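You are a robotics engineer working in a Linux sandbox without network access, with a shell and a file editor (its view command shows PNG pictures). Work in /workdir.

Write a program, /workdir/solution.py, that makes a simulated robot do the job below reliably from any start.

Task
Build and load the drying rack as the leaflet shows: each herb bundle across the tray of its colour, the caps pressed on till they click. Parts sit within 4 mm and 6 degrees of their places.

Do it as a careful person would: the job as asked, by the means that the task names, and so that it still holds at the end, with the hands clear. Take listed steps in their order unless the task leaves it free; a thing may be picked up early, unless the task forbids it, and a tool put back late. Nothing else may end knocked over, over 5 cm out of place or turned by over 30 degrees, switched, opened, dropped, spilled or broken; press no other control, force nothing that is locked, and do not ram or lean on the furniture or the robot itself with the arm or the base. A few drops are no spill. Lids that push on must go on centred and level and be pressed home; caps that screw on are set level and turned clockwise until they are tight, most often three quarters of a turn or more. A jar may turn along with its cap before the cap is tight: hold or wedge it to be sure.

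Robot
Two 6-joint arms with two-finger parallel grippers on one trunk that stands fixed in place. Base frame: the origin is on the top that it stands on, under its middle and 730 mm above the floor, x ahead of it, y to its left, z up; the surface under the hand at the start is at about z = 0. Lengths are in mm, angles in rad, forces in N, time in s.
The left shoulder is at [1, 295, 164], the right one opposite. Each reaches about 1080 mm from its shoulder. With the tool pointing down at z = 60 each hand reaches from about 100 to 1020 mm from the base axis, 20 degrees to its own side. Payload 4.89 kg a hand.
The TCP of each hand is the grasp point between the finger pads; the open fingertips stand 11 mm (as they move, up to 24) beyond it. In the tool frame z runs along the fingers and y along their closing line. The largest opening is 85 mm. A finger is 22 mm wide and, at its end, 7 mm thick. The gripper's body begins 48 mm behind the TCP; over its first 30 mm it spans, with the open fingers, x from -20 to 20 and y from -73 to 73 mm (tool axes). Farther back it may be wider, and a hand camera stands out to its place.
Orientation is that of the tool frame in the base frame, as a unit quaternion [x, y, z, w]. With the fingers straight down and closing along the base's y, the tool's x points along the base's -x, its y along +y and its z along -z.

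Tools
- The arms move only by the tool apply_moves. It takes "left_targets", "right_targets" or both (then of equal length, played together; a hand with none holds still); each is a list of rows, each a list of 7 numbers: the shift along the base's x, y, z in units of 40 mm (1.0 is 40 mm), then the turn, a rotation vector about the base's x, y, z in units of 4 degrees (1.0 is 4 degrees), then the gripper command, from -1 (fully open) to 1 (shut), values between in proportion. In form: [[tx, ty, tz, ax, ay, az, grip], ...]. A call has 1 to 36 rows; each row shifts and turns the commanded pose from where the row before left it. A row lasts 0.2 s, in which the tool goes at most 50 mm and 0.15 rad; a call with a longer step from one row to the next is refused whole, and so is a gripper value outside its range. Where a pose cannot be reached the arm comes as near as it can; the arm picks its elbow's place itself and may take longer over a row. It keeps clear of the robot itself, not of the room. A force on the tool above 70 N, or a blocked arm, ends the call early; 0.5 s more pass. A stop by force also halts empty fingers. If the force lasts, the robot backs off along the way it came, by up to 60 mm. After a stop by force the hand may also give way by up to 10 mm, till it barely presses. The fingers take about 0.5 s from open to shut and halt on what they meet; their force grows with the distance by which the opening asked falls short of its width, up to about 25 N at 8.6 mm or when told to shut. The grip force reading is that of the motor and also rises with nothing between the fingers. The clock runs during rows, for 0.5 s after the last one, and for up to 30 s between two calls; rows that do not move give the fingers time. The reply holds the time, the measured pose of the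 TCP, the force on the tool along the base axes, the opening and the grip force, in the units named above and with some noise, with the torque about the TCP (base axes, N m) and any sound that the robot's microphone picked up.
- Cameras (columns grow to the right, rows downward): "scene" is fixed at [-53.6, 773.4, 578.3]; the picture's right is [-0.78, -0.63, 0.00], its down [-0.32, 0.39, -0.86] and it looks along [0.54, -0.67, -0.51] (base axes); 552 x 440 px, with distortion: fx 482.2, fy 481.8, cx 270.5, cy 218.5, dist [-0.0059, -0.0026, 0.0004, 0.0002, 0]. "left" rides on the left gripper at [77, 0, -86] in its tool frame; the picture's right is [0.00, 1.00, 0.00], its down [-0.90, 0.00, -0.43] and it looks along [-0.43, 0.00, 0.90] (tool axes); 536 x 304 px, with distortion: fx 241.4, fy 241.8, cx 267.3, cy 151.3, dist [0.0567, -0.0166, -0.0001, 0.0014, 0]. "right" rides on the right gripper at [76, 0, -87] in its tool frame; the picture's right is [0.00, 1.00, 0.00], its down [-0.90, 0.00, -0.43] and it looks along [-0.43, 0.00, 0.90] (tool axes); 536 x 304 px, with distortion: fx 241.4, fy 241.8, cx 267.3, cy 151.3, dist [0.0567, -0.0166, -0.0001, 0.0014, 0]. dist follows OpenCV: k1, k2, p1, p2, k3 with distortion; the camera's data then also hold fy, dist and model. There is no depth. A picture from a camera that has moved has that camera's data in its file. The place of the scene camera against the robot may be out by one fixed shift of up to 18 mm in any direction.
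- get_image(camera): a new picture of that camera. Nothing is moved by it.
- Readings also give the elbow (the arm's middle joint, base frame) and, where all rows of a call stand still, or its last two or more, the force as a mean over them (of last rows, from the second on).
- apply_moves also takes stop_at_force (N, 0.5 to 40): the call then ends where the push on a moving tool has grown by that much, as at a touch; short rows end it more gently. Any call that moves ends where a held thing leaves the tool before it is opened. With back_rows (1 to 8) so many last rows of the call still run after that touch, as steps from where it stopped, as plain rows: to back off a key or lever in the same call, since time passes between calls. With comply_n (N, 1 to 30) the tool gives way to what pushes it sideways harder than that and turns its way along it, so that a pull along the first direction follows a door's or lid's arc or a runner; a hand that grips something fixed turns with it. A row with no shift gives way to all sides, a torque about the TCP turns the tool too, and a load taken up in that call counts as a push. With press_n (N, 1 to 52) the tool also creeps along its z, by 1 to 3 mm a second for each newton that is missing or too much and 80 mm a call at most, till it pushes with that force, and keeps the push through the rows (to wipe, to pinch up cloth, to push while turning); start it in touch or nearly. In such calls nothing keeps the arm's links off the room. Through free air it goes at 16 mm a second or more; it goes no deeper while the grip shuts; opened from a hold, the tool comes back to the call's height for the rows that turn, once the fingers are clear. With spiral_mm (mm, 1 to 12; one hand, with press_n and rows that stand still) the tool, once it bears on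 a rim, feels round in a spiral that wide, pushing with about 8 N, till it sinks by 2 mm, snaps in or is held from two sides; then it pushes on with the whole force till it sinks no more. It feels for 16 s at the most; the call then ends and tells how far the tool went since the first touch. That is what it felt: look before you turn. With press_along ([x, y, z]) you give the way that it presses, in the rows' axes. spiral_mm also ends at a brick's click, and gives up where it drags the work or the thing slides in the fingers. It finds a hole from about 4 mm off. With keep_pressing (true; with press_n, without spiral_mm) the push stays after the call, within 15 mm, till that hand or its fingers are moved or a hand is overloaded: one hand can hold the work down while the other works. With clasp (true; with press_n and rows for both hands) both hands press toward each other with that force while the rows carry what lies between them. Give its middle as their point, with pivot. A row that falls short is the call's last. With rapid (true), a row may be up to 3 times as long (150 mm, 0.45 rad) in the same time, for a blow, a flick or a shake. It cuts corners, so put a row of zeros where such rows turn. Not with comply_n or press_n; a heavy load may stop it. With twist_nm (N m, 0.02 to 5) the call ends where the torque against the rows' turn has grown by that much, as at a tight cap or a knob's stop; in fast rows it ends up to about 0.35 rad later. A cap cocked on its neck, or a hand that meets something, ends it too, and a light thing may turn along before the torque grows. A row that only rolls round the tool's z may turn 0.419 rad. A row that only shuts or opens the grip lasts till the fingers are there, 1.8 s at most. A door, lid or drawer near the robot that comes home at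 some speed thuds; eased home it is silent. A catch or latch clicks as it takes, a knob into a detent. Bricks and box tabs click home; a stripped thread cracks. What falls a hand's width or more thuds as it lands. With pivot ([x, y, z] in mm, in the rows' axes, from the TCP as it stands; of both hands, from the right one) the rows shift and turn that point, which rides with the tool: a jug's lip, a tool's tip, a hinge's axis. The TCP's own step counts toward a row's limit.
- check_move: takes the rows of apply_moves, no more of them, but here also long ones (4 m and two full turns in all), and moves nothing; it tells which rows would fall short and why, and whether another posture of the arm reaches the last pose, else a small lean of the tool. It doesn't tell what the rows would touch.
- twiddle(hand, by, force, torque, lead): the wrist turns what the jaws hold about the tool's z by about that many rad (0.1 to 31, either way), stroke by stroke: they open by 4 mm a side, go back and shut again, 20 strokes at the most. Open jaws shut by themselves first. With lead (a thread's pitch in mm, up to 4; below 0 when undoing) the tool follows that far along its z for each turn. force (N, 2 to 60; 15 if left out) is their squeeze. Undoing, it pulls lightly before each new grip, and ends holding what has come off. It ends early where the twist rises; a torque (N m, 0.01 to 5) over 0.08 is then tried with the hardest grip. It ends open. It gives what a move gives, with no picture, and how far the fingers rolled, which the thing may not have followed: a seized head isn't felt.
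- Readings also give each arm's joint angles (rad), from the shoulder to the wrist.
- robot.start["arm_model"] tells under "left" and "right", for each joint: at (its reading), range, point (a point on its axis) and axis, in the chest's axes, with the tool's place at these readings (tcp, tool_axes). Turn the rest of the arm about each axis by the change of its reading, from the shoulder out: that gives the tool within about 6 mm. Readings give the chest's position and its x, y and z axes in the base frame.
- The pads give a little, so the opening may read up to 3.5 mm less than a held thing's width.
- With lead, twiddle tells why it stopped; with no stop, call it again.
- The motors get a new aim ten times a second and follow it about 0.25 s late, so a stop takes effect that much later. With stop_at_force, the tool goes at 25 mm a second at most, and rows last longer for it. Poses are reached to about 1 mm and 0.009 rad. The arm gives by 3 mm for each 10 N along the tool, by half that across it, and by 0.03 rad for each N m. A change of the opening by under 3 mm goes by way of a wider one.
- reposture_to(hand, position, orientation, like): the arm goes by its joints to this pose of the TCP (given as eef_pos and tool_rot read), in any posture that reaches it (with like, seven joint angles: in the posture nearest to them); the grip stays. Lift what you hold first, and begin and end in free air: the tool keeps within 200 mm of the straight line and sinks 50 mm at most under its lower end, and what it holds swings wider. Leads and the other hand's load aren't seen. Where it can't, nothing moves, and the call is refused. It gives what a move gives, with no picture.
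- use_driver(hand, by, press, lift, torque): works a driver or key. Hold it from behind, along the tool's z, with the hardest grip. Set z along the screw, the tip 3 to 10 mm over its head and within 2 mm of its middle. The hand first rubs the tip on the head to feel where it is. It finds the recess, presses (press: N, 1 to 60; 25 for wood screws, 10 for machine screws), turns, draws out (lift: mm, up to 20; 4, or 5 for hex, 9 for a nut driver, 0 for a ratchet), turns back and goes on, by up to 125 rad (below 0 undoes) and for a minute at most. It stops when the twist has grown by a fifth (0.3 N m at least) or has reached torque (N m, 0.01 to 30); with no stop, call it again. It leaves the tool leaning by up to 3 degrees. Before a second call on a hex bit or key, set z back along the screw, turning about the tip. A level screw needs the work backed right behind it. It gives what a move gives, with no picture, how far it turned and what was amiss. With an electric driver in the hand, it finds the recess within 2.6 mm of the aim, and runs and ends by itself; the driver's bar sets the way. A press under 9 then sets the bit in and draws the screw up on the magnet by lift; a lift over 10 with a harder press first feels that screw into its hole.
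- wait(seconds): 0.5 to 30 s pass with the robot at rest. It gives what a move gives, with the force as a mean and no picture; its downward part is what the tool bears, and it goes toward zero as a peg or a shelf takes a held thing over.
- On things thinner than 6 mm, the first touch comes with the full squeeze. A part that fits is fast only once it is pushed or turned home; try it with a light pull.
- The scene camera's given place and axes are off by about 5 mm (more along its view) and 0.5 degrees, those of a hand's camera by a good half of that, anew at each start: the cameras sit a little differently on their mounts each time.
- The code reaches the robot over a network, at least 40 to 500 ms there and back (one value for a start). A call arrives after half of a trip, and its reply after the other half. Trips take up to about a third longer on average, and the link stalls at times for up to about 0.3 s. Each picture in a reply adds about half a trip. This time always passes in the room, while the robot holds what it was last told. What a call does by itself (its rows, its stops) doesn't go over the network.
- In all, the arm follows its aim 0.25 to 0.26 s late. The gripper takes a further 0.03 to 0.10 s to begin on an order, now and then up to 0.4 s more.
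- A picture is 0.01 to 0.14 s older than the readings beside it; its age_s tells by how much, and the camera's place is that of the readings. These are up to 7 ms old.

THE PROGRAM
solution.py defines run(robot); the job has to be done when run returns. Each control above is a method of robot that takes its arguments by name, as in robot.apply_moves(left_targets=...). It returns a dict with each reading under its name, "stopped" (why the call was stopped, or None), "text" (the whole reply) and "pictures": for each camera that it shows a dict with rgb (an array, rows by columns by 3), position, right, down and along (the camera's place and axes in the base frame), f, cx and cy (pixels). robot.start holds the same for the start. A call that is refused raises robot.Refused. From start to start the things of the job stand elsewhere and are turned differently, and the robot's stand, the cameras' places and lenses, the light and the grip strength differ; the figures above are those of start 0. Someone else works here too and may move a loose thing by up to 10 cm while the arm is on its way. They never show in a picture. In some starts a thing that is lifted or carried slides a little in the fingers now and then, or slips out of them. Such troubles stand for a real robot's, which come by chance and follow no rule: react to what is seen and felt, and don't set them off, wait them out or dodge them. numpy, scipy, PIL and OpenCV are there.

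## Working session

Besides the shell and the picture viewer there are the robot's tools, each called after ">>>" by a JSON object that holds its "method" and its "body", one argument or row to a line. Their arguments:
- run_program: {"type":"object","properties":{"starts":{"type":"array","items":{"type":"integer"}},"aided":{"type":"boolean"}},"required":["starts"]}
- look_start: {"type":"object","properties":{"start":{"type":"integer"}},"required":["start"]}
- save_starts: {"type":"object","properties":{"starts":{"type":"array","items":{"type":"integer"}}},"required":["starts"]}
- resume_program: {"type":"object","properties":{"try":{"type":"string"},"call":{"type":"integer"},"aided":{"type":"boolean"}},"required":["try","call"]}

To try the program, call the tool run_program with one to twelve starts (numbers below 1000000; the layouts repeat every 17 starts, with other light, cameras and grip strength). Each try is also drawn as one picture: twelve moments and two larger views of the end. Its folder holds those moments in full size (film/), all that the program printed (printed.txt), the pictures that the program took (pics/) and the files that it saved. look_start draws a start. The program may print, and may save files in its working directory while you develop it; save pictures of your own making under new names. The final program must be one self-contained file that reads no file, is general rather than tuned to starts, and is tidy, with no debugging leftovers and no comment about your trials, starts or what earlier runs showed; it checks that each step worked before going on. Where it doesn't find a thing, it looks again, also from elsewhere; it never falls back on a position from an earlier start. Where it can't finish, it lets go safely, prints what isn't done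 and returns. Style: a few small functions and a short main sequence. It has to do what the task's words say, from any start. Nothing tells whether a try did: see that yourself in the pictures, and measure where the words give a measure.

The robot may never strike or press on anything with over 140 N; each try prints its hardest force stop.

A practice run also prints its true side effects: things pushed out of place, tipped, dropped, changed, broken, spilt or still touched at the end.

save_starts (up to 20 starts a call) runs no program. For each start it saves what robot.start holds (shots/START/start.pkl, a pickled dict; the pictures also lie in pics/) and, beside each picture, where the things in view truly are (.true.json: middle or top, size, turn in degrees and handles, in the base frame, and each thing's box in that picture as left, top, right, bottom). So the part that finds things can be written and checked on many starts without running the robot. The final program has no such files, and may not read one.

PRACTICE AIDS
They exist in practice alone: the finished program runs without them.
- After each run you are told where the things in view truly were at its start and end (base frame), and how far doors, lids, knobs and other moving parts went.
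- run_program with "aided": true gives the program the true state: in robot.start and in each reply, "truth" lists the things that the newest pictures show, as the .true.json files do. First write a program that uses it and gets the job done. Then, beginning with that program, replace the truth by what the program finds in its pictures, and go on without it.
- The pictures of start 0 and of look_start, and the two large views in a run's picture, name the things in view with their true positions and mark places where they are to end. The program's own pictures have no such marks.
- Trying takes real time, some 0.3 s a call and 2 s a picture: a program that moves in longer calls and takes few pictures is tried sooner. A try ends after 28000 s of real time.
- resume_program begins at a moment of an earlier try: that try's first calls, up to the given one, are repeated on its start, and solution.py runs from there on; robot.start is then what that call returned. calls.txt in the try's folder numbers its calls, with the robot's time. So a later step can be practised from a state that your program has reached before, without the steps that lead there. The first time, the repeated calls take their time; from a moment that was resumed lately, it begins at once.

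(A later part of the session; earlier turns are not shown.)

>>> {"method": "run_program", "body": {
  "starts": [37,39,41,43,46,45,47,48,55,34,40,44],
  "aided": true
}}

```text
start 37: the program ran to its end; ended at 1183 s after 684 calls; force stops 1, the hardest at 70 N; side effects: none; picture: runs/023_start37/film.png
truly, at the start (base frame, mm): rack foot middle [305.0, 4.0, 16.0], turned 1.0 degrees; ladder side middle [438.0, 237.0, 121.0], turned -90.0 degrees; top rail middle [523.0, 410.0, 6.0], turned -87.0 degrees; ladder side middle [438.0, 173.0, 121.0], turned -90.0 degrees; top rail middle [418.0, 484.0, 6.0], turned -75.0 degrees; green drying tray middle [236.0, -190.0, 12.0], turned -102.0 degrees; mint bundle middle [629.0, -312.0, 9.0], turned -40.0 degrees; yellow drying tray middle [280.0, 414.0, 12.0], turned -90.0 degrees; chamomile bundle middle [478.0, -264.0, 9.0], turned 25.0 degrees; red drying tray middle [256.0, -404.0, 12.0], turned 69.0 degrees; rose bundle middle [470.0, 23.0, 9.0], turned -103.0 degrees; purple drying tray middle [108.0, 167.0, 12.0], turned -105.0 degrees; lavender bundle middle [443.0, -416.0, 9.0], turned 103.0 degrees; drying sign middle [438.0, 303.0, 54.0], turned 0.0 degrees; dowel cap middle [502.0, -85.0, 9.0], turned -156.0 degrees; dowel cap middle [581.0, -388.0, 9.0], turned -115.0 degrees
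truly, at the end (base frame, mm): rack foot middle [305.0, 9.0, 16.0], turned 1.0 degrees; ladder side middle [376.0, 10.0, 121.0], turned -179.0 degrees; top rail middle [305.0, 44.0, 219.0], turned 1.0 degrees; ladder side middle [234.0, 9.0, 121.0], turned -179.0 degrees; top rail middle [305.0, -25.0, 219.0], turned 1.0 degrees; green drying tray middle [305.0, -8.0, 58.0], turned 1.0 degrees; yellow drying tray middle [305.0, -8.0, 100.0], turned 1.0 degrees; red drying tray middle [305.0, -8.0, 142.0], turned 1.0 degrees; purple drying tray middle [305.0, -7.0, 184.0], turned 1.0 degrees; lavender bundle middle [306.0, 4.0, 185.0], turned -179.0 degrees; drying sign middle [306.0, 44.0, 246.0], turned 1.0 degrees; dowel cap middle [376.0, -24.0, 234.0], turned -170.0 degrees; dowel cap middle [234.0, 43.0, 234.0], turned -105.0 degrees; dowel cap middle [234.0, -25.0, 234.0], turned -42.0 degrees; dowel cap middle [375.0, 44.0, 234.0], turned -88.0 degrees
The rack is built and loaded.

start 39: the program ran to its end; ended at 1247 s after 672 calls; force stops 0; side effects: none; picture: runs/023_start39/film.png
truly, at the start (base frame, mm): rack foot middle [432.0, -99.0, 16.0], turned -96.0 degrees; ladder side middle [438.0, 137.0, 121.0], turned -90.0 degrees; top rail middle [583.0, 249.0, 6.0], turned 130.0 degrees; ladder side middle [438.0, 73.0, 121.0], turned -90.0 degrees; top rail middle [400.0, 382.0, 6.0], turned 97.0 degrees; mint bundle middle [396.0, -435.0, 9.0], turned -87.0 degrees; yellow drying tray middle [279.0, 232.0, 12.0], turned 10.0 degrees; chamomile bundle middle [469.0, -271.0, 9.0], turned 8.0 degrees; red drying tray middle [242.0, -497.0, 12.0], turned 161.0 degrees; rose bundle middle [368.0, -290.0, 9.0],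 turned -86.0 degrees; lavender bundle middle [512.0, -425.0, 9.0], turned -157.0 degrees; drying sign middle [438.0, 203.0, 54.0], turned 0.0 degrees; dowel cap middle [626.0, -499.0, 9.0], turned -80.0 degrees; dowel cap middle [686.0, -345.0, 9.0], turned -48.0 degrees; dowel cap middle [565.0, -362.0, 9.0], turned 103.0 degrees; dowel cap middle [363.0, -553.0, 9.0], turned 92.0 degrees
truly, at the end (base frame, mm): rack foot middle [437.0, -100.0, 16.0], turned -96.0 degrees; ladder side middle [430.0, -170.0, 121.0], turned -96.0 degrees; top rail middle [403.0, -96.0, 219.0], turned 84.0 degrees; ladder side middle [445.0, -29.0, 121.0], turned -96.0 degrees; top rail middle [471.0, -103.0, 219.0], turned 84.0 degrees; green drying tray middle [419.0, -98.0, 58.0], turned -96.0 degrees; yellow drying tray middle [420.0, -98.0, 100.0], turned -96.0 degrees; red drying tray middle [420.0, -97.0, 142.0], turned -96.0 degrees; purple drying tray middle [421.0, -98.0, 184.0], turned -96.0 degrees; lavender bundle middle [432.0, -99.0, 185.0], turned 85.0 degrees; drying sign middle [470.0, -103.0, 246.0], turned -96.0 degrees; dowel cap middle [411.0, -25.0, 234.0], turned -96.0 degrees; dowel cap middle [397.0, -167.0, 234.0], turned -15.0 degrees; dowel cap middle [464.0, -174.0, 234.0], turned 94.0 degrees; dowel cap middle [479.0, -33.0, 234.0], turned 81.0 degrees
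The rack is built and loaded.

start 41: the program ran to its end; ended at 1154 s after 678 calls; force stops 0; side effects: none; picture: runs/023_start41/film.png
truly, at the start (base frame, mm): rack foot middle [415.0, 36.0, 16.0], turned -96.0 degrees; ladder side middle [438.0, 237.0, 121.0], turned -90.0 degrees; top rail middle [379.0, 385.0, 6.0], turned -93.0 degrees; ladder side middle [438.0, 173.0, 121.0], turned -90.0 degrees; top rail middle [596.0, 438.0, 6.0], turned -84.0 degrees; green drying tray middle [227.0, -256.0, 12.0], turned 159.0 degrees; mint bundle middle [373.0, -413.0, 9.0], turned 91.0 degrees; yellow drying tray middle [280.0, 380.0, 12.0], turned -98.0 degrees; chamomile bundle middle [243.0, 70.0, 9.0], turned -180.0 degrees; red drying tray middle [226.0, -467.0, 12.0], turned 78.0 degrees; rose bundle middle [406.0, -171.0, 9.0], turned -13.0 degrees; purple drying tray middle [201.0, 197.0, 12.0], turned -14.0 degrees; lavender bundle middle [479.0, -372.0, 9.0], turned 92.0 degrees; drying sign middle [438.0, 303.0, 54.0], turned 0.0 degrees; dowel cap middle [435.0, -234.0, 9.0], turned 62.0 degrees; dowel cap middle [268.0, -145.0, 9.0], turned -96.0 degrees
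truly, at the end (base frame, mm): rack foot middle [421.0, 35.0, 16.0], turned -96.0 degrees; ladder side middle [414.0, -35.0, 121.0], turned -96.0 degrees; top rail middle [455.0, 31.0, 219.0], turned -96.0 degrees; ladder side middle [429.0, 105.0, 121.0], turned -96.0 degrees; top rail middle [388.0, 39.0, 219.0], turned -96.0 degrees; green drying tray middle [403.0, 38.0, 58.0], turned -96.0 degrees; yellow drying tray middle [404.0, 38.0, 100.0], turned -96.0 degrees; red drying tray middle [405.0, 38.0, 142.0], turned -96.0 degrees; purple drying tray middle [404.0, 38.0, 184.0], turned -96.0 degrees; lavender bundle middle [416.0, 37.0, 185.0], turned 83.0 degrees; drying sign middle [455.0, 31.0, 246.0], turned -96.0 degrees; dowel cap middle [447.0, -39.0, 234.0], turned 67.0 degrees; dowel cap middle [380.0, -31.0, 234.0], turned -90.0 degrees; dowel cap middle [395.0, 109.0, 234.0], turned -38.0 degrees; dowel cap middle [463.0, 101.0, 234.0], turned -66.0 degrees
The rack is built and loaded.

start 43: the program ran to its end; ended at 1918 s after 1085 calls; force stops 0; side effects: none; picture: runs/023_start43/film.png
truly, at the start (base frame, mm): rack foot middle [409.0, -71.0, 16.0], turned -95.0 degrees; ladder side middle [438.0, 137.0, 121.0], turned -90.0 degrees; top rail middle [340.0, 329.0, 6.0], turned -89.0 degrees; ladder side middle [438.0, 73.0, 121.0], turned -90.0 degrees; top rail middle [494.0, 345.0, 6.0], turned 25.0 degrees; green drying tray middle [201.0, -261.0, 12.0], turned 68.0 degrees; mint bundle middle [416.0, -436.0, 9.0], turned -131.0 degrees; yellow drying tray middle [197.0, 194.0, 12.0], turned 10.0 degrees; chamomile bundle middle [479.0, -322.0, 9.0], turned -58.0 degrees; red drying tray middle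 [274.0, -512.0, 12.0], turned -113.0 degrees; rose bundle middle [370.0, -322.0, 9.0], turned -129.0 degrees; purple drying tray middle [196.0, -56.0, 12.0], turned 57.0 degrees; lavender bundle middle [581.0, -519.0, 9.0], turned 62.0 degrees; drying sign middle [438.0, 203.0, 54.0], turned 0.0 degrees; dowel cap middle [674.0, -371.0, 9.0], turned 176.0 degrees; dowel cap middle [385.0, -243.0, 9.0], turned -82.0 degrees
truly, at the end (base frame, mm): rack foot middle [409.0, -71.0, 16.0], turned -95.0 degrees; ladder side middle [404.0, -141.0, 121.0], turned -95.0 degrees; top rail middle [444.0, -73.0, 219.0], turned -94.0 degrees; ladder side middle [416.0, 0.0, 121.0], turned -95.0 degrees; top rail middle [376.0, -68.0, 219.0], turned 85.0 degrees; green drying tray middle [201.0, -261.0, 12.0], turned 68.0 degrees; mint bundle middle [416.0, -436.0, 9.0], turned -131.0 degrees; yellow drying tray middle [197.0, 194.0, 12.0], turned 10.0 degrees; chamomile bundle middle [479.0, -322.0, 9.0], turned -58.0 degrees; red drying tray middle [274.0, -512.0, 12.0], turned -113.0 degrees; rose bundle middle [370.0, -322.0, 9.0], turned -129.0 degrees; purple drying tray middle [196.0, -56.0, 12.0], turned 57.0 degrees; lavender bundle middle [581.0, -519.0, 9.0], turned 62.0 degrees; drying sign middle [438.0, 203.0, 54.0], turned 0.0 degrees; dowel cap middle [438.0, -144.0, 234.0], turned -157.0 degrees; dowel cap middle [385.0, -243.0, 9.0], turned -82.0 degrees
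Trying again: the cap was not found
Trying again: the cap was not found
Trying again: the cap was not found
Trying again: the cap was not found
Trying again: the cap was not found
Trying again: the cap was not found
Trying again: the cap was not found
Not finished, because the cap was not found. Not in place: green tray, yellow tray, red tray, purple tray, mint bundle, chamomile bundle, rose bundle, lavender bundle, cap, cap, sign.

start 46: the program ran to its end; ended at 1127 s after 732 calls; force stops 0; side effects: none; picture: runs/023_start46/film.png
truly, at the start (base frame, mm): rack foot middle [401.0, 26.0, 16.0], turned -96.0 degrees; ladder side middle [438.0, 237.0, 121.0], turned -90.0 degrees; top rail middle [576.0, 492.0, 6.0], turned -173.0 degrees; ladder side middle [438.0, 173.0, 121.0], turned -90.0 degrees; top rail middle [599.0, 316.0, 6.0], turned -162.0 degrees; green drying tray middle [199.0, 75.0, 12.0], turned -86.0 degrees; mint bundle middle [281.0, -151.0, 9.0], turned 0.0 degrees; yellow drying tray middle [267.0, 461.0, 12.0], turned 58.0 degrees; chamomile bundle middle [580.0, -269.0, 9.0], turned 106.0 degrees; red drying tray middle [317.0, -408.0, 12.0], turned -37.0 degrees; rose bundle middle [432.0, -242.0, 9.0], turned -116.0 degrees; purple drying tray middle [245.0, 252.0, 12.0], turned -15.0 degrees; lavender bundle middle [526.0, -416.0, 9.0], turned 62.0 degrees; drying sign middle [438.0, 303.0, 54.0], turned 0.0 degrees; dowel cap middle [415.0, -133.0, 9.0], turned -134.0 degrees; dowel cap middle [511.0, -235.0, 9.0], turned 107.0 degrees
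truly, at the end (base frame, mm): rack foot middle [403.0, 25.0, 16.0], turned -96.0 degrees; ladder side middle [396.0, -45.0, 121.0], turned -96.0 degrees; top rail middle [370.0, 30.0, 219.0], turned -96.0 degrees; ladder side middle [412.0, 96.0, 121.0], turned -97.0 degrees; top rail middle [437.0, 21.0, 219.0], turned -96.0 degrees; green drying tray middle [386.0, 28.0, 58.0], turned -96.0 degrees; mint bundle middle [398.0, 26.0, 59.0], turned 85.0 degrees; yellow drying tray middle [387.0, 28.0, 100.0], turned -96.0 degrees; chamomile bundle middle [400.0, 27.0, 101.0], turned -96.0 degrees; red drying tray middle [386.0, 26.0, 142.0], turned -97.0 degrees; rose bundle middle [396.0, 25.0, 143.0], turned -96.0 degrees; purple drying tray middle [386.0, 28.0, 184.0], turned -96.0 degrees; lavender bundle middle [398.0, 27.0, 185.0], turned 83.0 degrees; drying sign middle [437.0, 21.0, 246.0], turned -97.0 degrees; dowel cap middle [362.0, -41.0, 234.0], turned 16.0 degrees; dowel cap middle [430.0, -49.0, 234.0], turned -135.0 degrees
The rack is built and loaded.

start 45: the program ran to its end; ended at 2304 s after 1476 calls; force stops 0; side effects: none; picture: runs/023_start45/film.png
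truly, at the start (base frame, mm): rack foot middle [374.0, -62.0, 16.0], turned 172.0 degrees; ladder side middle [438.0, 137.0, 121.0], turned -90.0 degrees; top rail middle [300.0, 399.0, 6.0], turned -150.0 degrees; ladder side middle [438.0, 73.0, 121.0], turned -90.0 degrees; top rail middle [501.0, 306.0, 6.0], turned -51.0 degrees; green drying tray middle [224.0, -276.0, 12.0], turned -129.0 degrees; mint bundle middle [478.0, -590.0, 9.0], turned 72.0 degrees; yellow drying tray middle [264.0, 239.0, 12.0], turned 175.0 degrees; chamomile bundle middle [396.0, -294.0, 9.0], turned -170.0 degrees; red drying tray middle [209.0, -549.0, 12.0], turned 70.0 degrees; rose bundle middle [657.0, -415.0, 9.0], turned -152.0 degrees; purple drying tray middle [242.0, 92.0, 12.0], turned -178.0 degrees; lavender bundle middle [420.0, -467.0, 9.0], turned -74.0 degrees; drying sign middle [438.0, 203.0, 54.0], turned 0.0 degrees; dowel cap middle [482.0, -199.0, 9.0], turned 0.0 degrees; dowel cap middle [668.0, -324.0, 9.0], turned 51.0 degrees
truly, at the end (base frame, mm): rack foot middle [373.0, -64.0, 16.0], turned 172.0 degrees; ladder side middle [303.0, -55.0, 121.0], turned 172.0 degrees; top rail middle [368.0, -98.0, 219.0], turned 172.0 degrees; ladder side middle [443.0, -75.0, 121.0], turned -8.0 degrees; top rail middle [378.0, -31.0, 219.0], turned -8.0 degrees; green drying tray middle [375.0, -47.0, 58.0], turned 172.0 degrees; yellow drying tray middle [376.0, -47.0, 100.0], turned 172.0 degrees; chamomile bundle middle [375.0, -58.0, 101.0], turned 170.0 degrees; red drying tray middle [375.0, -47.0, 142.0], turned 171.0 degrees; purple drying tray middle [376.0, -48.0, 184.0], turned 172.0 degrees; lavender bundle middle [374.0, -60.0, 185.0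], turned 172.0 degrees; drying sign middle [367.0, -98.0, 246.0], turned 172.0 degrees; dowel cap middle [448.0, -41.0, 234.0], turned -14.0 degrees; dowel cap middle [438.0, -109.0, 234.0], turned 54.0 degrees; dowel cap middle [308.0, -21.0, 234.0], turned -56.0 degrees; dowel cap middle [298.0, -88.0, 234.0], turned -173.0 degrees
Trying again: the ladder side slipped out of the fingers
Trying again: the ladder side does not go in
Trying again: the ladder side does not go in
Trying again: the green tray is not where it was
Trying again: the yellow tray is not where it was
The rack is built and loaded.

start 47: the program ran to its end; ended at 1266 s after 678 calls; force stops 0; side effects: none; picture: runs/023_start47/film.png
truly, at the start (base frame, mm): rack foot middle [418.0, -70.0, 16.0], turned -178.0 degrees; ladder side middle [438.0, 137.0, 121.0], turned -90.0 degrees; top rail middle [581.0, 332.0, 6.0], turned 132.0 degrees; ladder side middle [438.0, 73.0, 121.0], turned -90.0 degrees; top rail middle [463.0, 368.0, 6.0], turned 95.0 degrees; green drying tray middle [202.0, -170.0, 12.0], turned 138.0 degrees; mint bundle middle [688.0, -444.0, 9.0], turned 107.0 degrees; yellow drying tray middle [241.0, 332.0, 12.0], turned 85.0 degrees; chamomile bundle middle [406.0, -394.0, 9.0], turned 20.0 degrees; red drying tray middle [239.0, -508.0, 12.0], turned -127.0 degrees; rose bundle middle [418.0, -306.0, 9.0], turned 19.0 degrees; purple drying tray middle [268.0, 109.0, 12.0], turned -89.0 degrees; lavender bundle middle [495.0, -553.0, 9.0], turned -157.0 degrees; drying sign middle [438.0, 203.0, 54.0], turned 0.0 degrees; dowel cap middle [613.0, -343.0, 9.0], turned 164.0 degrees; dowel cap middle [457.0, -245.0, 9.0], turned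 -178.0 degrees
truly, at the end (base frame, mm): rack foot middle [418.0, -70.0, 16.0], turned -178.0 degrees; ladder side middle [347.0, -74.0, 121.0], turned -177.0 degrees; top rail middle [420.0, -105.0, 219.0], turned -177.0 degrees; ladder side middle [489.0, -68.0, 121.0], turned -178.0 degrees; top rail middle [416.0, -37.0, 219.0], turned -178.0 degrees; green drying tray middle [417.0, -53.0, 58.0], turned -177.0 degrees; mint bundle middle [418.0, -63.0, 59.0], turned -178.0 degrees; yellow drying tray middle [417.0, -54.0, 100.0], turned -177.0 degrees; chamomile bundle middle [416.0, -65.0, 101.0], turned 3.0 degrees; red drying tray middle [416.0, -54.0, 142.0], turned -177.0 degrees; rose bundle middle [416.0, -64.0, 143.0], turned 3.0 degrees; purple drying tray middle [417.0, -55.0, 184.0], turned -177.0 degrees; lavender bundle middle [416.0, -65.0, 185.0], turned -177.0 degrees; drying sign middle [419.0, -105.0, 246.0], turned -177.0 degrees; dowel cap middle [349.0, -108.0, 234.0], turned 117.0 degrees; dowel cap middle [487.0, -34.0, 234.0], turned -119.0 degrees
The rack is built and loaded.

start 48: the program ran to its end; ended at 1752 s after 1014 calls; force stops 0; side effects: none; picture: runs/023_start48/film.png
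truly, at the start (base frame, mm): rack foot middle [406.0, -63.0, 16.0], turned 173.0 degrees; ladder side middle [438.0, 137.0, 121.0], turned -90.0 degrees; top rail middle [559.0, 334.0, 6.0], turned 87.0 degrees; ladder side middle [438.0, 73.0, 121.0], turned -90.0 degrees; top rail middle [327.0, 321.0, 6.0], turned 94.0 degrees; green drying tray middle [215.0, -274.0, 12.0], turned 9.0 degrees; mint bundle middle [592.0, -358.0, 9.0], turned -8.0 degrees; yellow drying tray middle [193.0, 226.0, 12.0], turned 136.0 degrees; chamomile bundle middle [499.0, -316.0, 9.0], turned -87.0 degrees; red drying tray middle [234.0, -516.0, 12.0], turned 127.0 degrees; rose bundle middle [379.0, -223.0, 9.0], turned -112.0 degrees; purple drying tray middle [199.0, -125.0, 12.0], turned 1.0 degrees; lavender bundle middle [483.0, -436.0, 9.0], turned 180.0 degrees; drying sign middle [438.0, 203.0, 54.0], turned 0.0 degrees; dowel cap middle [437.0, 35.0, 9.0], turned -103.0 degrees; dowel cap middle [503.0, -503.0, 9.0], turned -159.0 degrees
truly, at the end (base frame, mm): rack foot middle [380.0, -48.0, 16.0], turned 174.0 degrees; ladder side middle [438.0, 137.0, 121.0], turned -90.0 degrees; top rail middle [559.0, 334.0, 6.0], turned 87.0 degrees; ladder side middle [438.0, 73.0, 121.0], turned -90.0 degrees; top rail middle [327.0, 321.0, 6.0], turned 94.0 degrees; green drying tray middle [215.0, -274.0, 12.0], turned 9.0 degrees; mint bundle middle [592.0, -358.0, 9.0], turned -8.0 degrees; yellow drying tray middle [193.0, 226.0, 12.0], turned 136.0 degrees; chamomile bundle middle [499.0, -316.0, 9.0], turned -87.0 degrees; red drying tray middle [234.0, -516.0, 12.0], turned 127.0 degrees; rose bundle middle [379.0, -223.0, 9.0], turned -112.0 degrees; purple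 drying tray middle [199.0, -125.0, 12.0], turned 1.0 degrees; lavender bundle middle [483.0, -436.0, 9.0], turned 180.0 degrees; drying sign middle [438.0, 203.0, 54.0], turned 0.0 degrees; dowel cap middle [438.0, 34.0, 9.0], turned -106.0 degrees; dowel cap middle [503.0, -503.0, 9.0], turned -159.0 degrees
Trying again: the cap is not where it was
Trying again: the cap is not where it was
Trying again: the cap is not where it was
Trying again: the cap is not where it was
Trying again: the cap is not where it was
Trying again: something is under the cap
Trying again: the cap is not where it was
Not finished, because the cap is not where it was. Not in place: green tray, yellow tray, red tray, purple tray, mint bundle, chamomile bundle, rose bundle, lavender bundle, top rail, top rail, cap, cap, cap, cap, ladder side, ladder side, sign.

start 55: the program ran to its end; ended at 1584 s after 825 calls; force stops 0; side effects: none; picture: runs/023_start55/film.png
truly, at the start (base frame, mm): rack foot middle [397.0, 29.0, 16.0], turned -87.0 degrees; ladder side middle [438.0, 237.0, 121.0], turned -90.0 degrees; top rail middle [489.0, 348.0, 6.0], turned 4.0 degrees; ladder side middle [438.0, 173.0, 121.0], turned -90.0 degrees; top rail middle [473.0, 454.0, 6.0], turned -134.0 degrees; green drying tray middle [148.0, -208.0, 12.0], turned 41.0 degrees; mint bundle middle [537.0, -257.0, 9.0], turned -176.0 degrees; yellow drying tray middle [275.0, 438.0, 12.0], turned 134.0 degrees; chamomile bundle middle [479.0, -160.0, 9.0], turned -100.0 degrees; red drying tray middle [215.0, -426.0, 12.0], turned 132.0 degrees; purple drying tray middle [169.0, 157.0, 12.0], turned -43.0 degrees; lavender bundle middle [323.0, -181.0, 9.0], turned 80.0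 degrees; drying sign middle [438.0, 303.0, 54.0], turned 0.0 degrees; dowel cap middle [613.0, -284.0, 9.0], turned -6.0 degrees; dowel cap middle [518.0, -351.0, 9.0], turned 50.0 degrees; dowel cap middle [428.0, -114.0, 9.0], turned -102.0 degrees
truly, at the end (base frame, mm): rack foot middle [404.0, 29.0, 16.0], turned -87.0 degrees; ladder side middle [408.0, -42.0, 121.0], turned -87.0 degrees; top rail middle [369.0, 27.0, 219.0], turned 93.0 degrees; ladder side middle [400.0, 100.0, 121.0], turned -87.0 degrees; top rail middle [437.0, 31.0, 219.0], turned -87.0 degrees; green drying tray middle [386.0, 28.0, 58.0], turned -87.0 degrees; mint bundle middle [399.0, 29.0, 59.0], turned -87.0 degrees; yellow drying tray middle [386.0, 28.0, 100.0], turned -87.0 degrees; chamomile bundle middle [398.0, 28.0, 101.0], turned -86.0 degrees; red drying tray middle [386.0, 27.0, 142.0], turned -87.0 degrees; rose bundle middle [397.0, 27.0, 143.0], turned 93.0 degrees; purple drying tray middle [387.0, 28.0, 184.0], turned -87.0 degrees; lavender bundle middle [398.0, 28.0, 185.0], turned 93.0 degrees; drying sign middle [437.0, 30.0, 246.0], turned -87.0 degrees; dowel cap middle [434.0, 101.0, 234.0], turned -30.0 degrees; dowel cap middle [442.0, -40.0, 234.0], turned 62.0 degrees
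Trying again: the fingers did not get the top rail
The rack is built and loaded.

start 34: the program ran to its end; ended at 1581 s after 826 calls; force stops 0; side effects: none; picture: runs/023_start34/film.png
truly, at the start (base frame, mm): rack foot middle [437.0, -48.0, 16.0], turned 75.0 degrees; ladder side middle [438.0, 187.0, 121.0], turned -90.0 degrees; top rail middle [377.0, 424.0, 6.0], turned -94.0 degrees; ladder side middle [438.0, 123.0, 121.0], turned -90.0 degrees; top rail middle [619.0, 372.0, 6.0], turned -136.0 degrees; green drying tray middle [256.0, -213.0, 12.0], turned -171.0 degrees; mint bundle middle [454.0, -323.0, 9.0], turned 164.0 degrees; yellow drying tray middle [250.0, 349.0, 12.0], turned -171.0 degrees; chamomile bundle middle [628.0, -336.0, 9.0], turned 23.0 degrees; red drying tray middle [258.0, -484.0, 12.0], turned 48.0 degrees; rose bundle middle [410.0, -223.0, 9.0], turned 111.0 degrees; purple drying tray middle [197.0, -36.0, 12.0], turned -158.0 degrees; lavender bundle middle [565.0, -459.0, 9.0], turned -166.0 degrees; drying sign middle [438.0, 253.0, 54.0], turned 0.0 degrees; dowel cap middle [479.0, -263.0, 9.0], turned -155.0 degrees; dowel cap middle [326.0, -99.0, 9.0], turned -72.0 degrees
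truly, at the end (base frame, mm): rack foot middle [406.0, -52.0, 16.0], turned 17.0 degrees; ladder side middle [474.0, -31.0, 121.0], turned -163.0 degrees; top rail middle [396.0, -19.0, 219.0], turned -163.0 degrees; ladder side middle [338.0, -72.0, 121.0], turned -163.0 degrees; top rail middle [417.0, -84.0, 219.0], turned -163.0 degrees; green drying tray middle [411.0, -69.0, 58.0], turned 17.0 degrees; mint bundle middle [407.0, -57.0, 59.0], turned 17.0 degrees; yellow drying tray middle [410.0, -69.0, 100.0], turned 17.0 degrees; chamomile bundle middle [408.0, -59.0, 101.0], turned 17.0 degrees; red drying tray middle [411.0, -68.0, 142.0], turned 16.0 degrees; rose bundle middle [407.0, -58.0, 143.0], turned 16.0 degrees; purple drying tray middle [412.0, -70.0, 184.0], turned 17.0 degrees; lavender bundle middle [409.0, -59.0, 185.0], turned 16.0 degrees; drying sign middle [396.0, -19.0, 246.0], turned 17.0 degrees; dowel cap middle [464.0, 2.0, 234.0], turned -167.0 degrees; dowel cap middle [484.0, -63.0, 234.0], turned -13.0 degrees
Trying again: the cap was not found
Trying again: the yellow tray is not where it was
The rack is built and loaded.

start 40: the program ran to its end; ended at 1219 s after 715 calls; force stops 0; side effects: none; picture: runs/023_start40/film.png
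truly, at the start (base frame, mm): rack foot middle [429.0, -95.0, 16.0], turned 85.0 degrees; ladder side middle [438.0, 137.0, 121.0], turned -90.0 degrees; top rail middle [424.0, 329.0, 6.0], turned -103.0 degrees; ladder side middle [438.0, 73.0, 121.0], turned -90.0 degrees; top rail middle [592.0, 357.0, 6.0], turned 103.0 degrees; green drying tray middle [166.0, -199.0, 12.0], turned 81.0 degrees; mint bundle middle [347.0, -324.0, 9.0], turned 94.0 degrees; yellow drying tray middle [251.0, 374.0, 12.0], turned 52.0 degrees; chamomile bundle middle [425.0, -426.0, 9.0], turned -172.0 degrees; purple drying tray middle [207.0, 49.0, 12.0], turned -139.0 degrees; lavender bundle middle [561.0, -538.0, 9.0], turned 74.0 degrees; drying sign middle [438.0, 203.0, 54.0], turned 0.0 degrees; dowel cap middle [299.0, -209.0, 9.0], turned -121.0 degrees; dowel cap middle [563.0, -327.0, 9.0], turned 24.0 degrees; dowel cap middle [507.0, -318.0, 9.0], turned -33.0 degrees; rack leaflet middle [633.0, -9.0, 133.0], turned -90.0 degrees
truly, at the end (base frame, mm): rack foot middle [406.0, -94.0, 16.0], turned 161.0 degrees; ladder side middle [338.0, -72.0, 121.0], turned -19.0 degrees; top rail middle [394.0, -127.0, 219.0], turned -19.0 degrees; ladder side middle [473.0, -117.0, 121.0], turned -19.0 degrees; top rail middle [417.0, -63.0, 219.0], turned 162.0 degrees; green drying tray middle [410.0, -78.0, 58.0], turned 161.0 degrees; yellow drying tray middle [410.0, -78.0, 100.0], turned 161.0 degrees; red drying tray middle [410.0, -79.0, 142.0], turned 162.0 degrees; rose bundle middle [407.0, -88.0, 143.0], turned -19.0 degrees; purple drying tray middle [410.0, -79.0, 184.0], turned 161.0 degrees; lavender bundle middle [407.0, -88.0, 185.0], turned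 -20.0 degrees; drying sign middle [394.0, -127.0, 246.0], turned 161.0 degrees; dowel cap middle [484.0, -85.0, 234.0], turned -131.0 degrees; dowel cap middle [349.0, -40.0, 234.0], turned -29.0 degrees; dowel cap middle [462.0, -150.0, 234.0], turned 36.0 degrees; dowel cap middle [328.0, -104.0, 234.0], turned -33.0 degrees
Trying again: the fingers did not get the cap
The rack is built and loaded.

start 44: the program ran to its end; ended at 1199 s after 762 calls; force stops 0; side effects: none; picture: runs/023_start44/film.png
truly, at the start (base frame, mm): rack foot middle [335.0, 6.0, 16.0], turned -23.0 degrees; ladder side middle [438.0, 237.0, 121.0], turned -90.0 degrees; top rail middle [345.0, 447.0, 6.0], turned 175.0 degrees; ladder side middle [438.0, 173.0, 121.0], turned -90.0 degrees; top rail middle [592.0, 410.0, 6.0], turned 97.0 degrees; green drying tray middle [158.0, -218.0, 12.0], turned -93.0 degrees; mint bundle middle [448.0, -345.0, 9.0], turned -85.0 degrees; yellow drying tray middle [227.0, 344.0, 12.0], turned 178.0 degrees; chamomile bundle middle [473.0, -197.0, 9.0], turned 128.0 degrees; red drying tray middle [271.0, -474.0, 12.0], turned -91.0 degrees; rose bundle middle [584.0, -328.0, 9.0], turned 110.0 degrees; purple drying tray middle [228.0, 175.0, 12.0], turned 175.0 degrees; lavender bundle middle [312.0, -169.0, 9.0], turned -122.0 degrees; drying sign middle [438.0, 303.0, 54.0], turned 0.0 degrees; dowel cap middle [476.0, -78.0, 9.0], turned -163.0 degrees; dowel cap middle [480.0, 20.0, 9.0], turned 60.0 degrees
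truly, at the end (base frame, mm): rack foot middle [335.0, 6.0, 16.0], turned -23.0 degrees; ladder side middle [401.0, -21.0, 121.0], turned -22.0 degrees; top rail middle [349.0, 37.0, 219.0], turned 158.0 degrees; ladder side middle [270.0, 33.0, 121.0], turned -22.0 degrees; top rail middle [322.0, -26.0, 219.0], turned 158.0 degrees; green drying tray middle [329.0, -10.0, 58.0], turned -22.0 degrees; yellow drying tray middle [329.0, -11.0, 100.0], turned -22.0 degrees; red drying tray middle [329.0, -11.0, 142.0], turned -22.0 degrees; purple drying tray middle [329.0, -11.0, 184.0], turned -22.0 degrees; lavender bundle middle [333.0, -1.0, 185.0], turned 158.0 degrees; drying sign middle [349.0, 37.0, 246.0], turned -23.0 degrees; dowel cap middle [257.0, 2.0, 234.0], turned -138.0 degrees; dowel cap middle [388.0, -52.0, 234.0], turned 96.0 degrees; dowel cap middle [283.0, 65.0, 234.0], turned -155.0 degrees; dowel cap middle [414.0, 10.0, 234.0], turned 38.0 degrees
The rack is built and loaded.
```

```bash
cd /workdir; ls; ls dev; ls runs | tail -30; wc -l dev/p*.py
```

```text
__pycache__
dev
pics
runs
shots
solution.py
start0
bak1
base0.py
build.sh
cases.py
det.sh
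drawdet.py
dumps.py
ends.py
exp1.py
exp2.py
exp3.py
exp4.py
exp5.py
hook.py
hook2.py
hook3.py
lay.py
meas.py
mkres.sh
off.py
offplan.py
p1_geom.py
p2_parts.py
p3_vision.py
p4_body.py
p5_move.py
p6_scene.py
p7_hand.py
p8_job.py
plan.sh
replan.py
t_bal.py
t_bun.py
t_bun2.py
t_bun3.py
t_bun4.py
t_bun5.py
t_cloud.py
t_detect.py
t_fall.py
t_fall2.py
t_fit.py
t_intray.py
t_nudge.py
t_pal.py
t_reach.py
t_shift.py
019_start5
019_start6
019_start7
019_start9
020_start6
021_start6
022_start17
022_start18
022_start19
022_start23
022_start25
022_start27
022_start28
022_start30
022_start31
022_start32
022_start33
022_start38
023_start34
023_start37
023_start39
023_start40
023_start41
023_start43
023_start44
023_start45
023_start46
023_start47
023_start48
023_start55
  132 dev/p1_geom.py
  228 dev/p2_parts.py
  333 dev/p3_vision.py
   49 dev/p4_body.py
  163 dev/p5_move.py
  276 dev/p6_scene.py
  226 dev/p7_hand.py
  307 dev/p8_job.py
 1714 total
```

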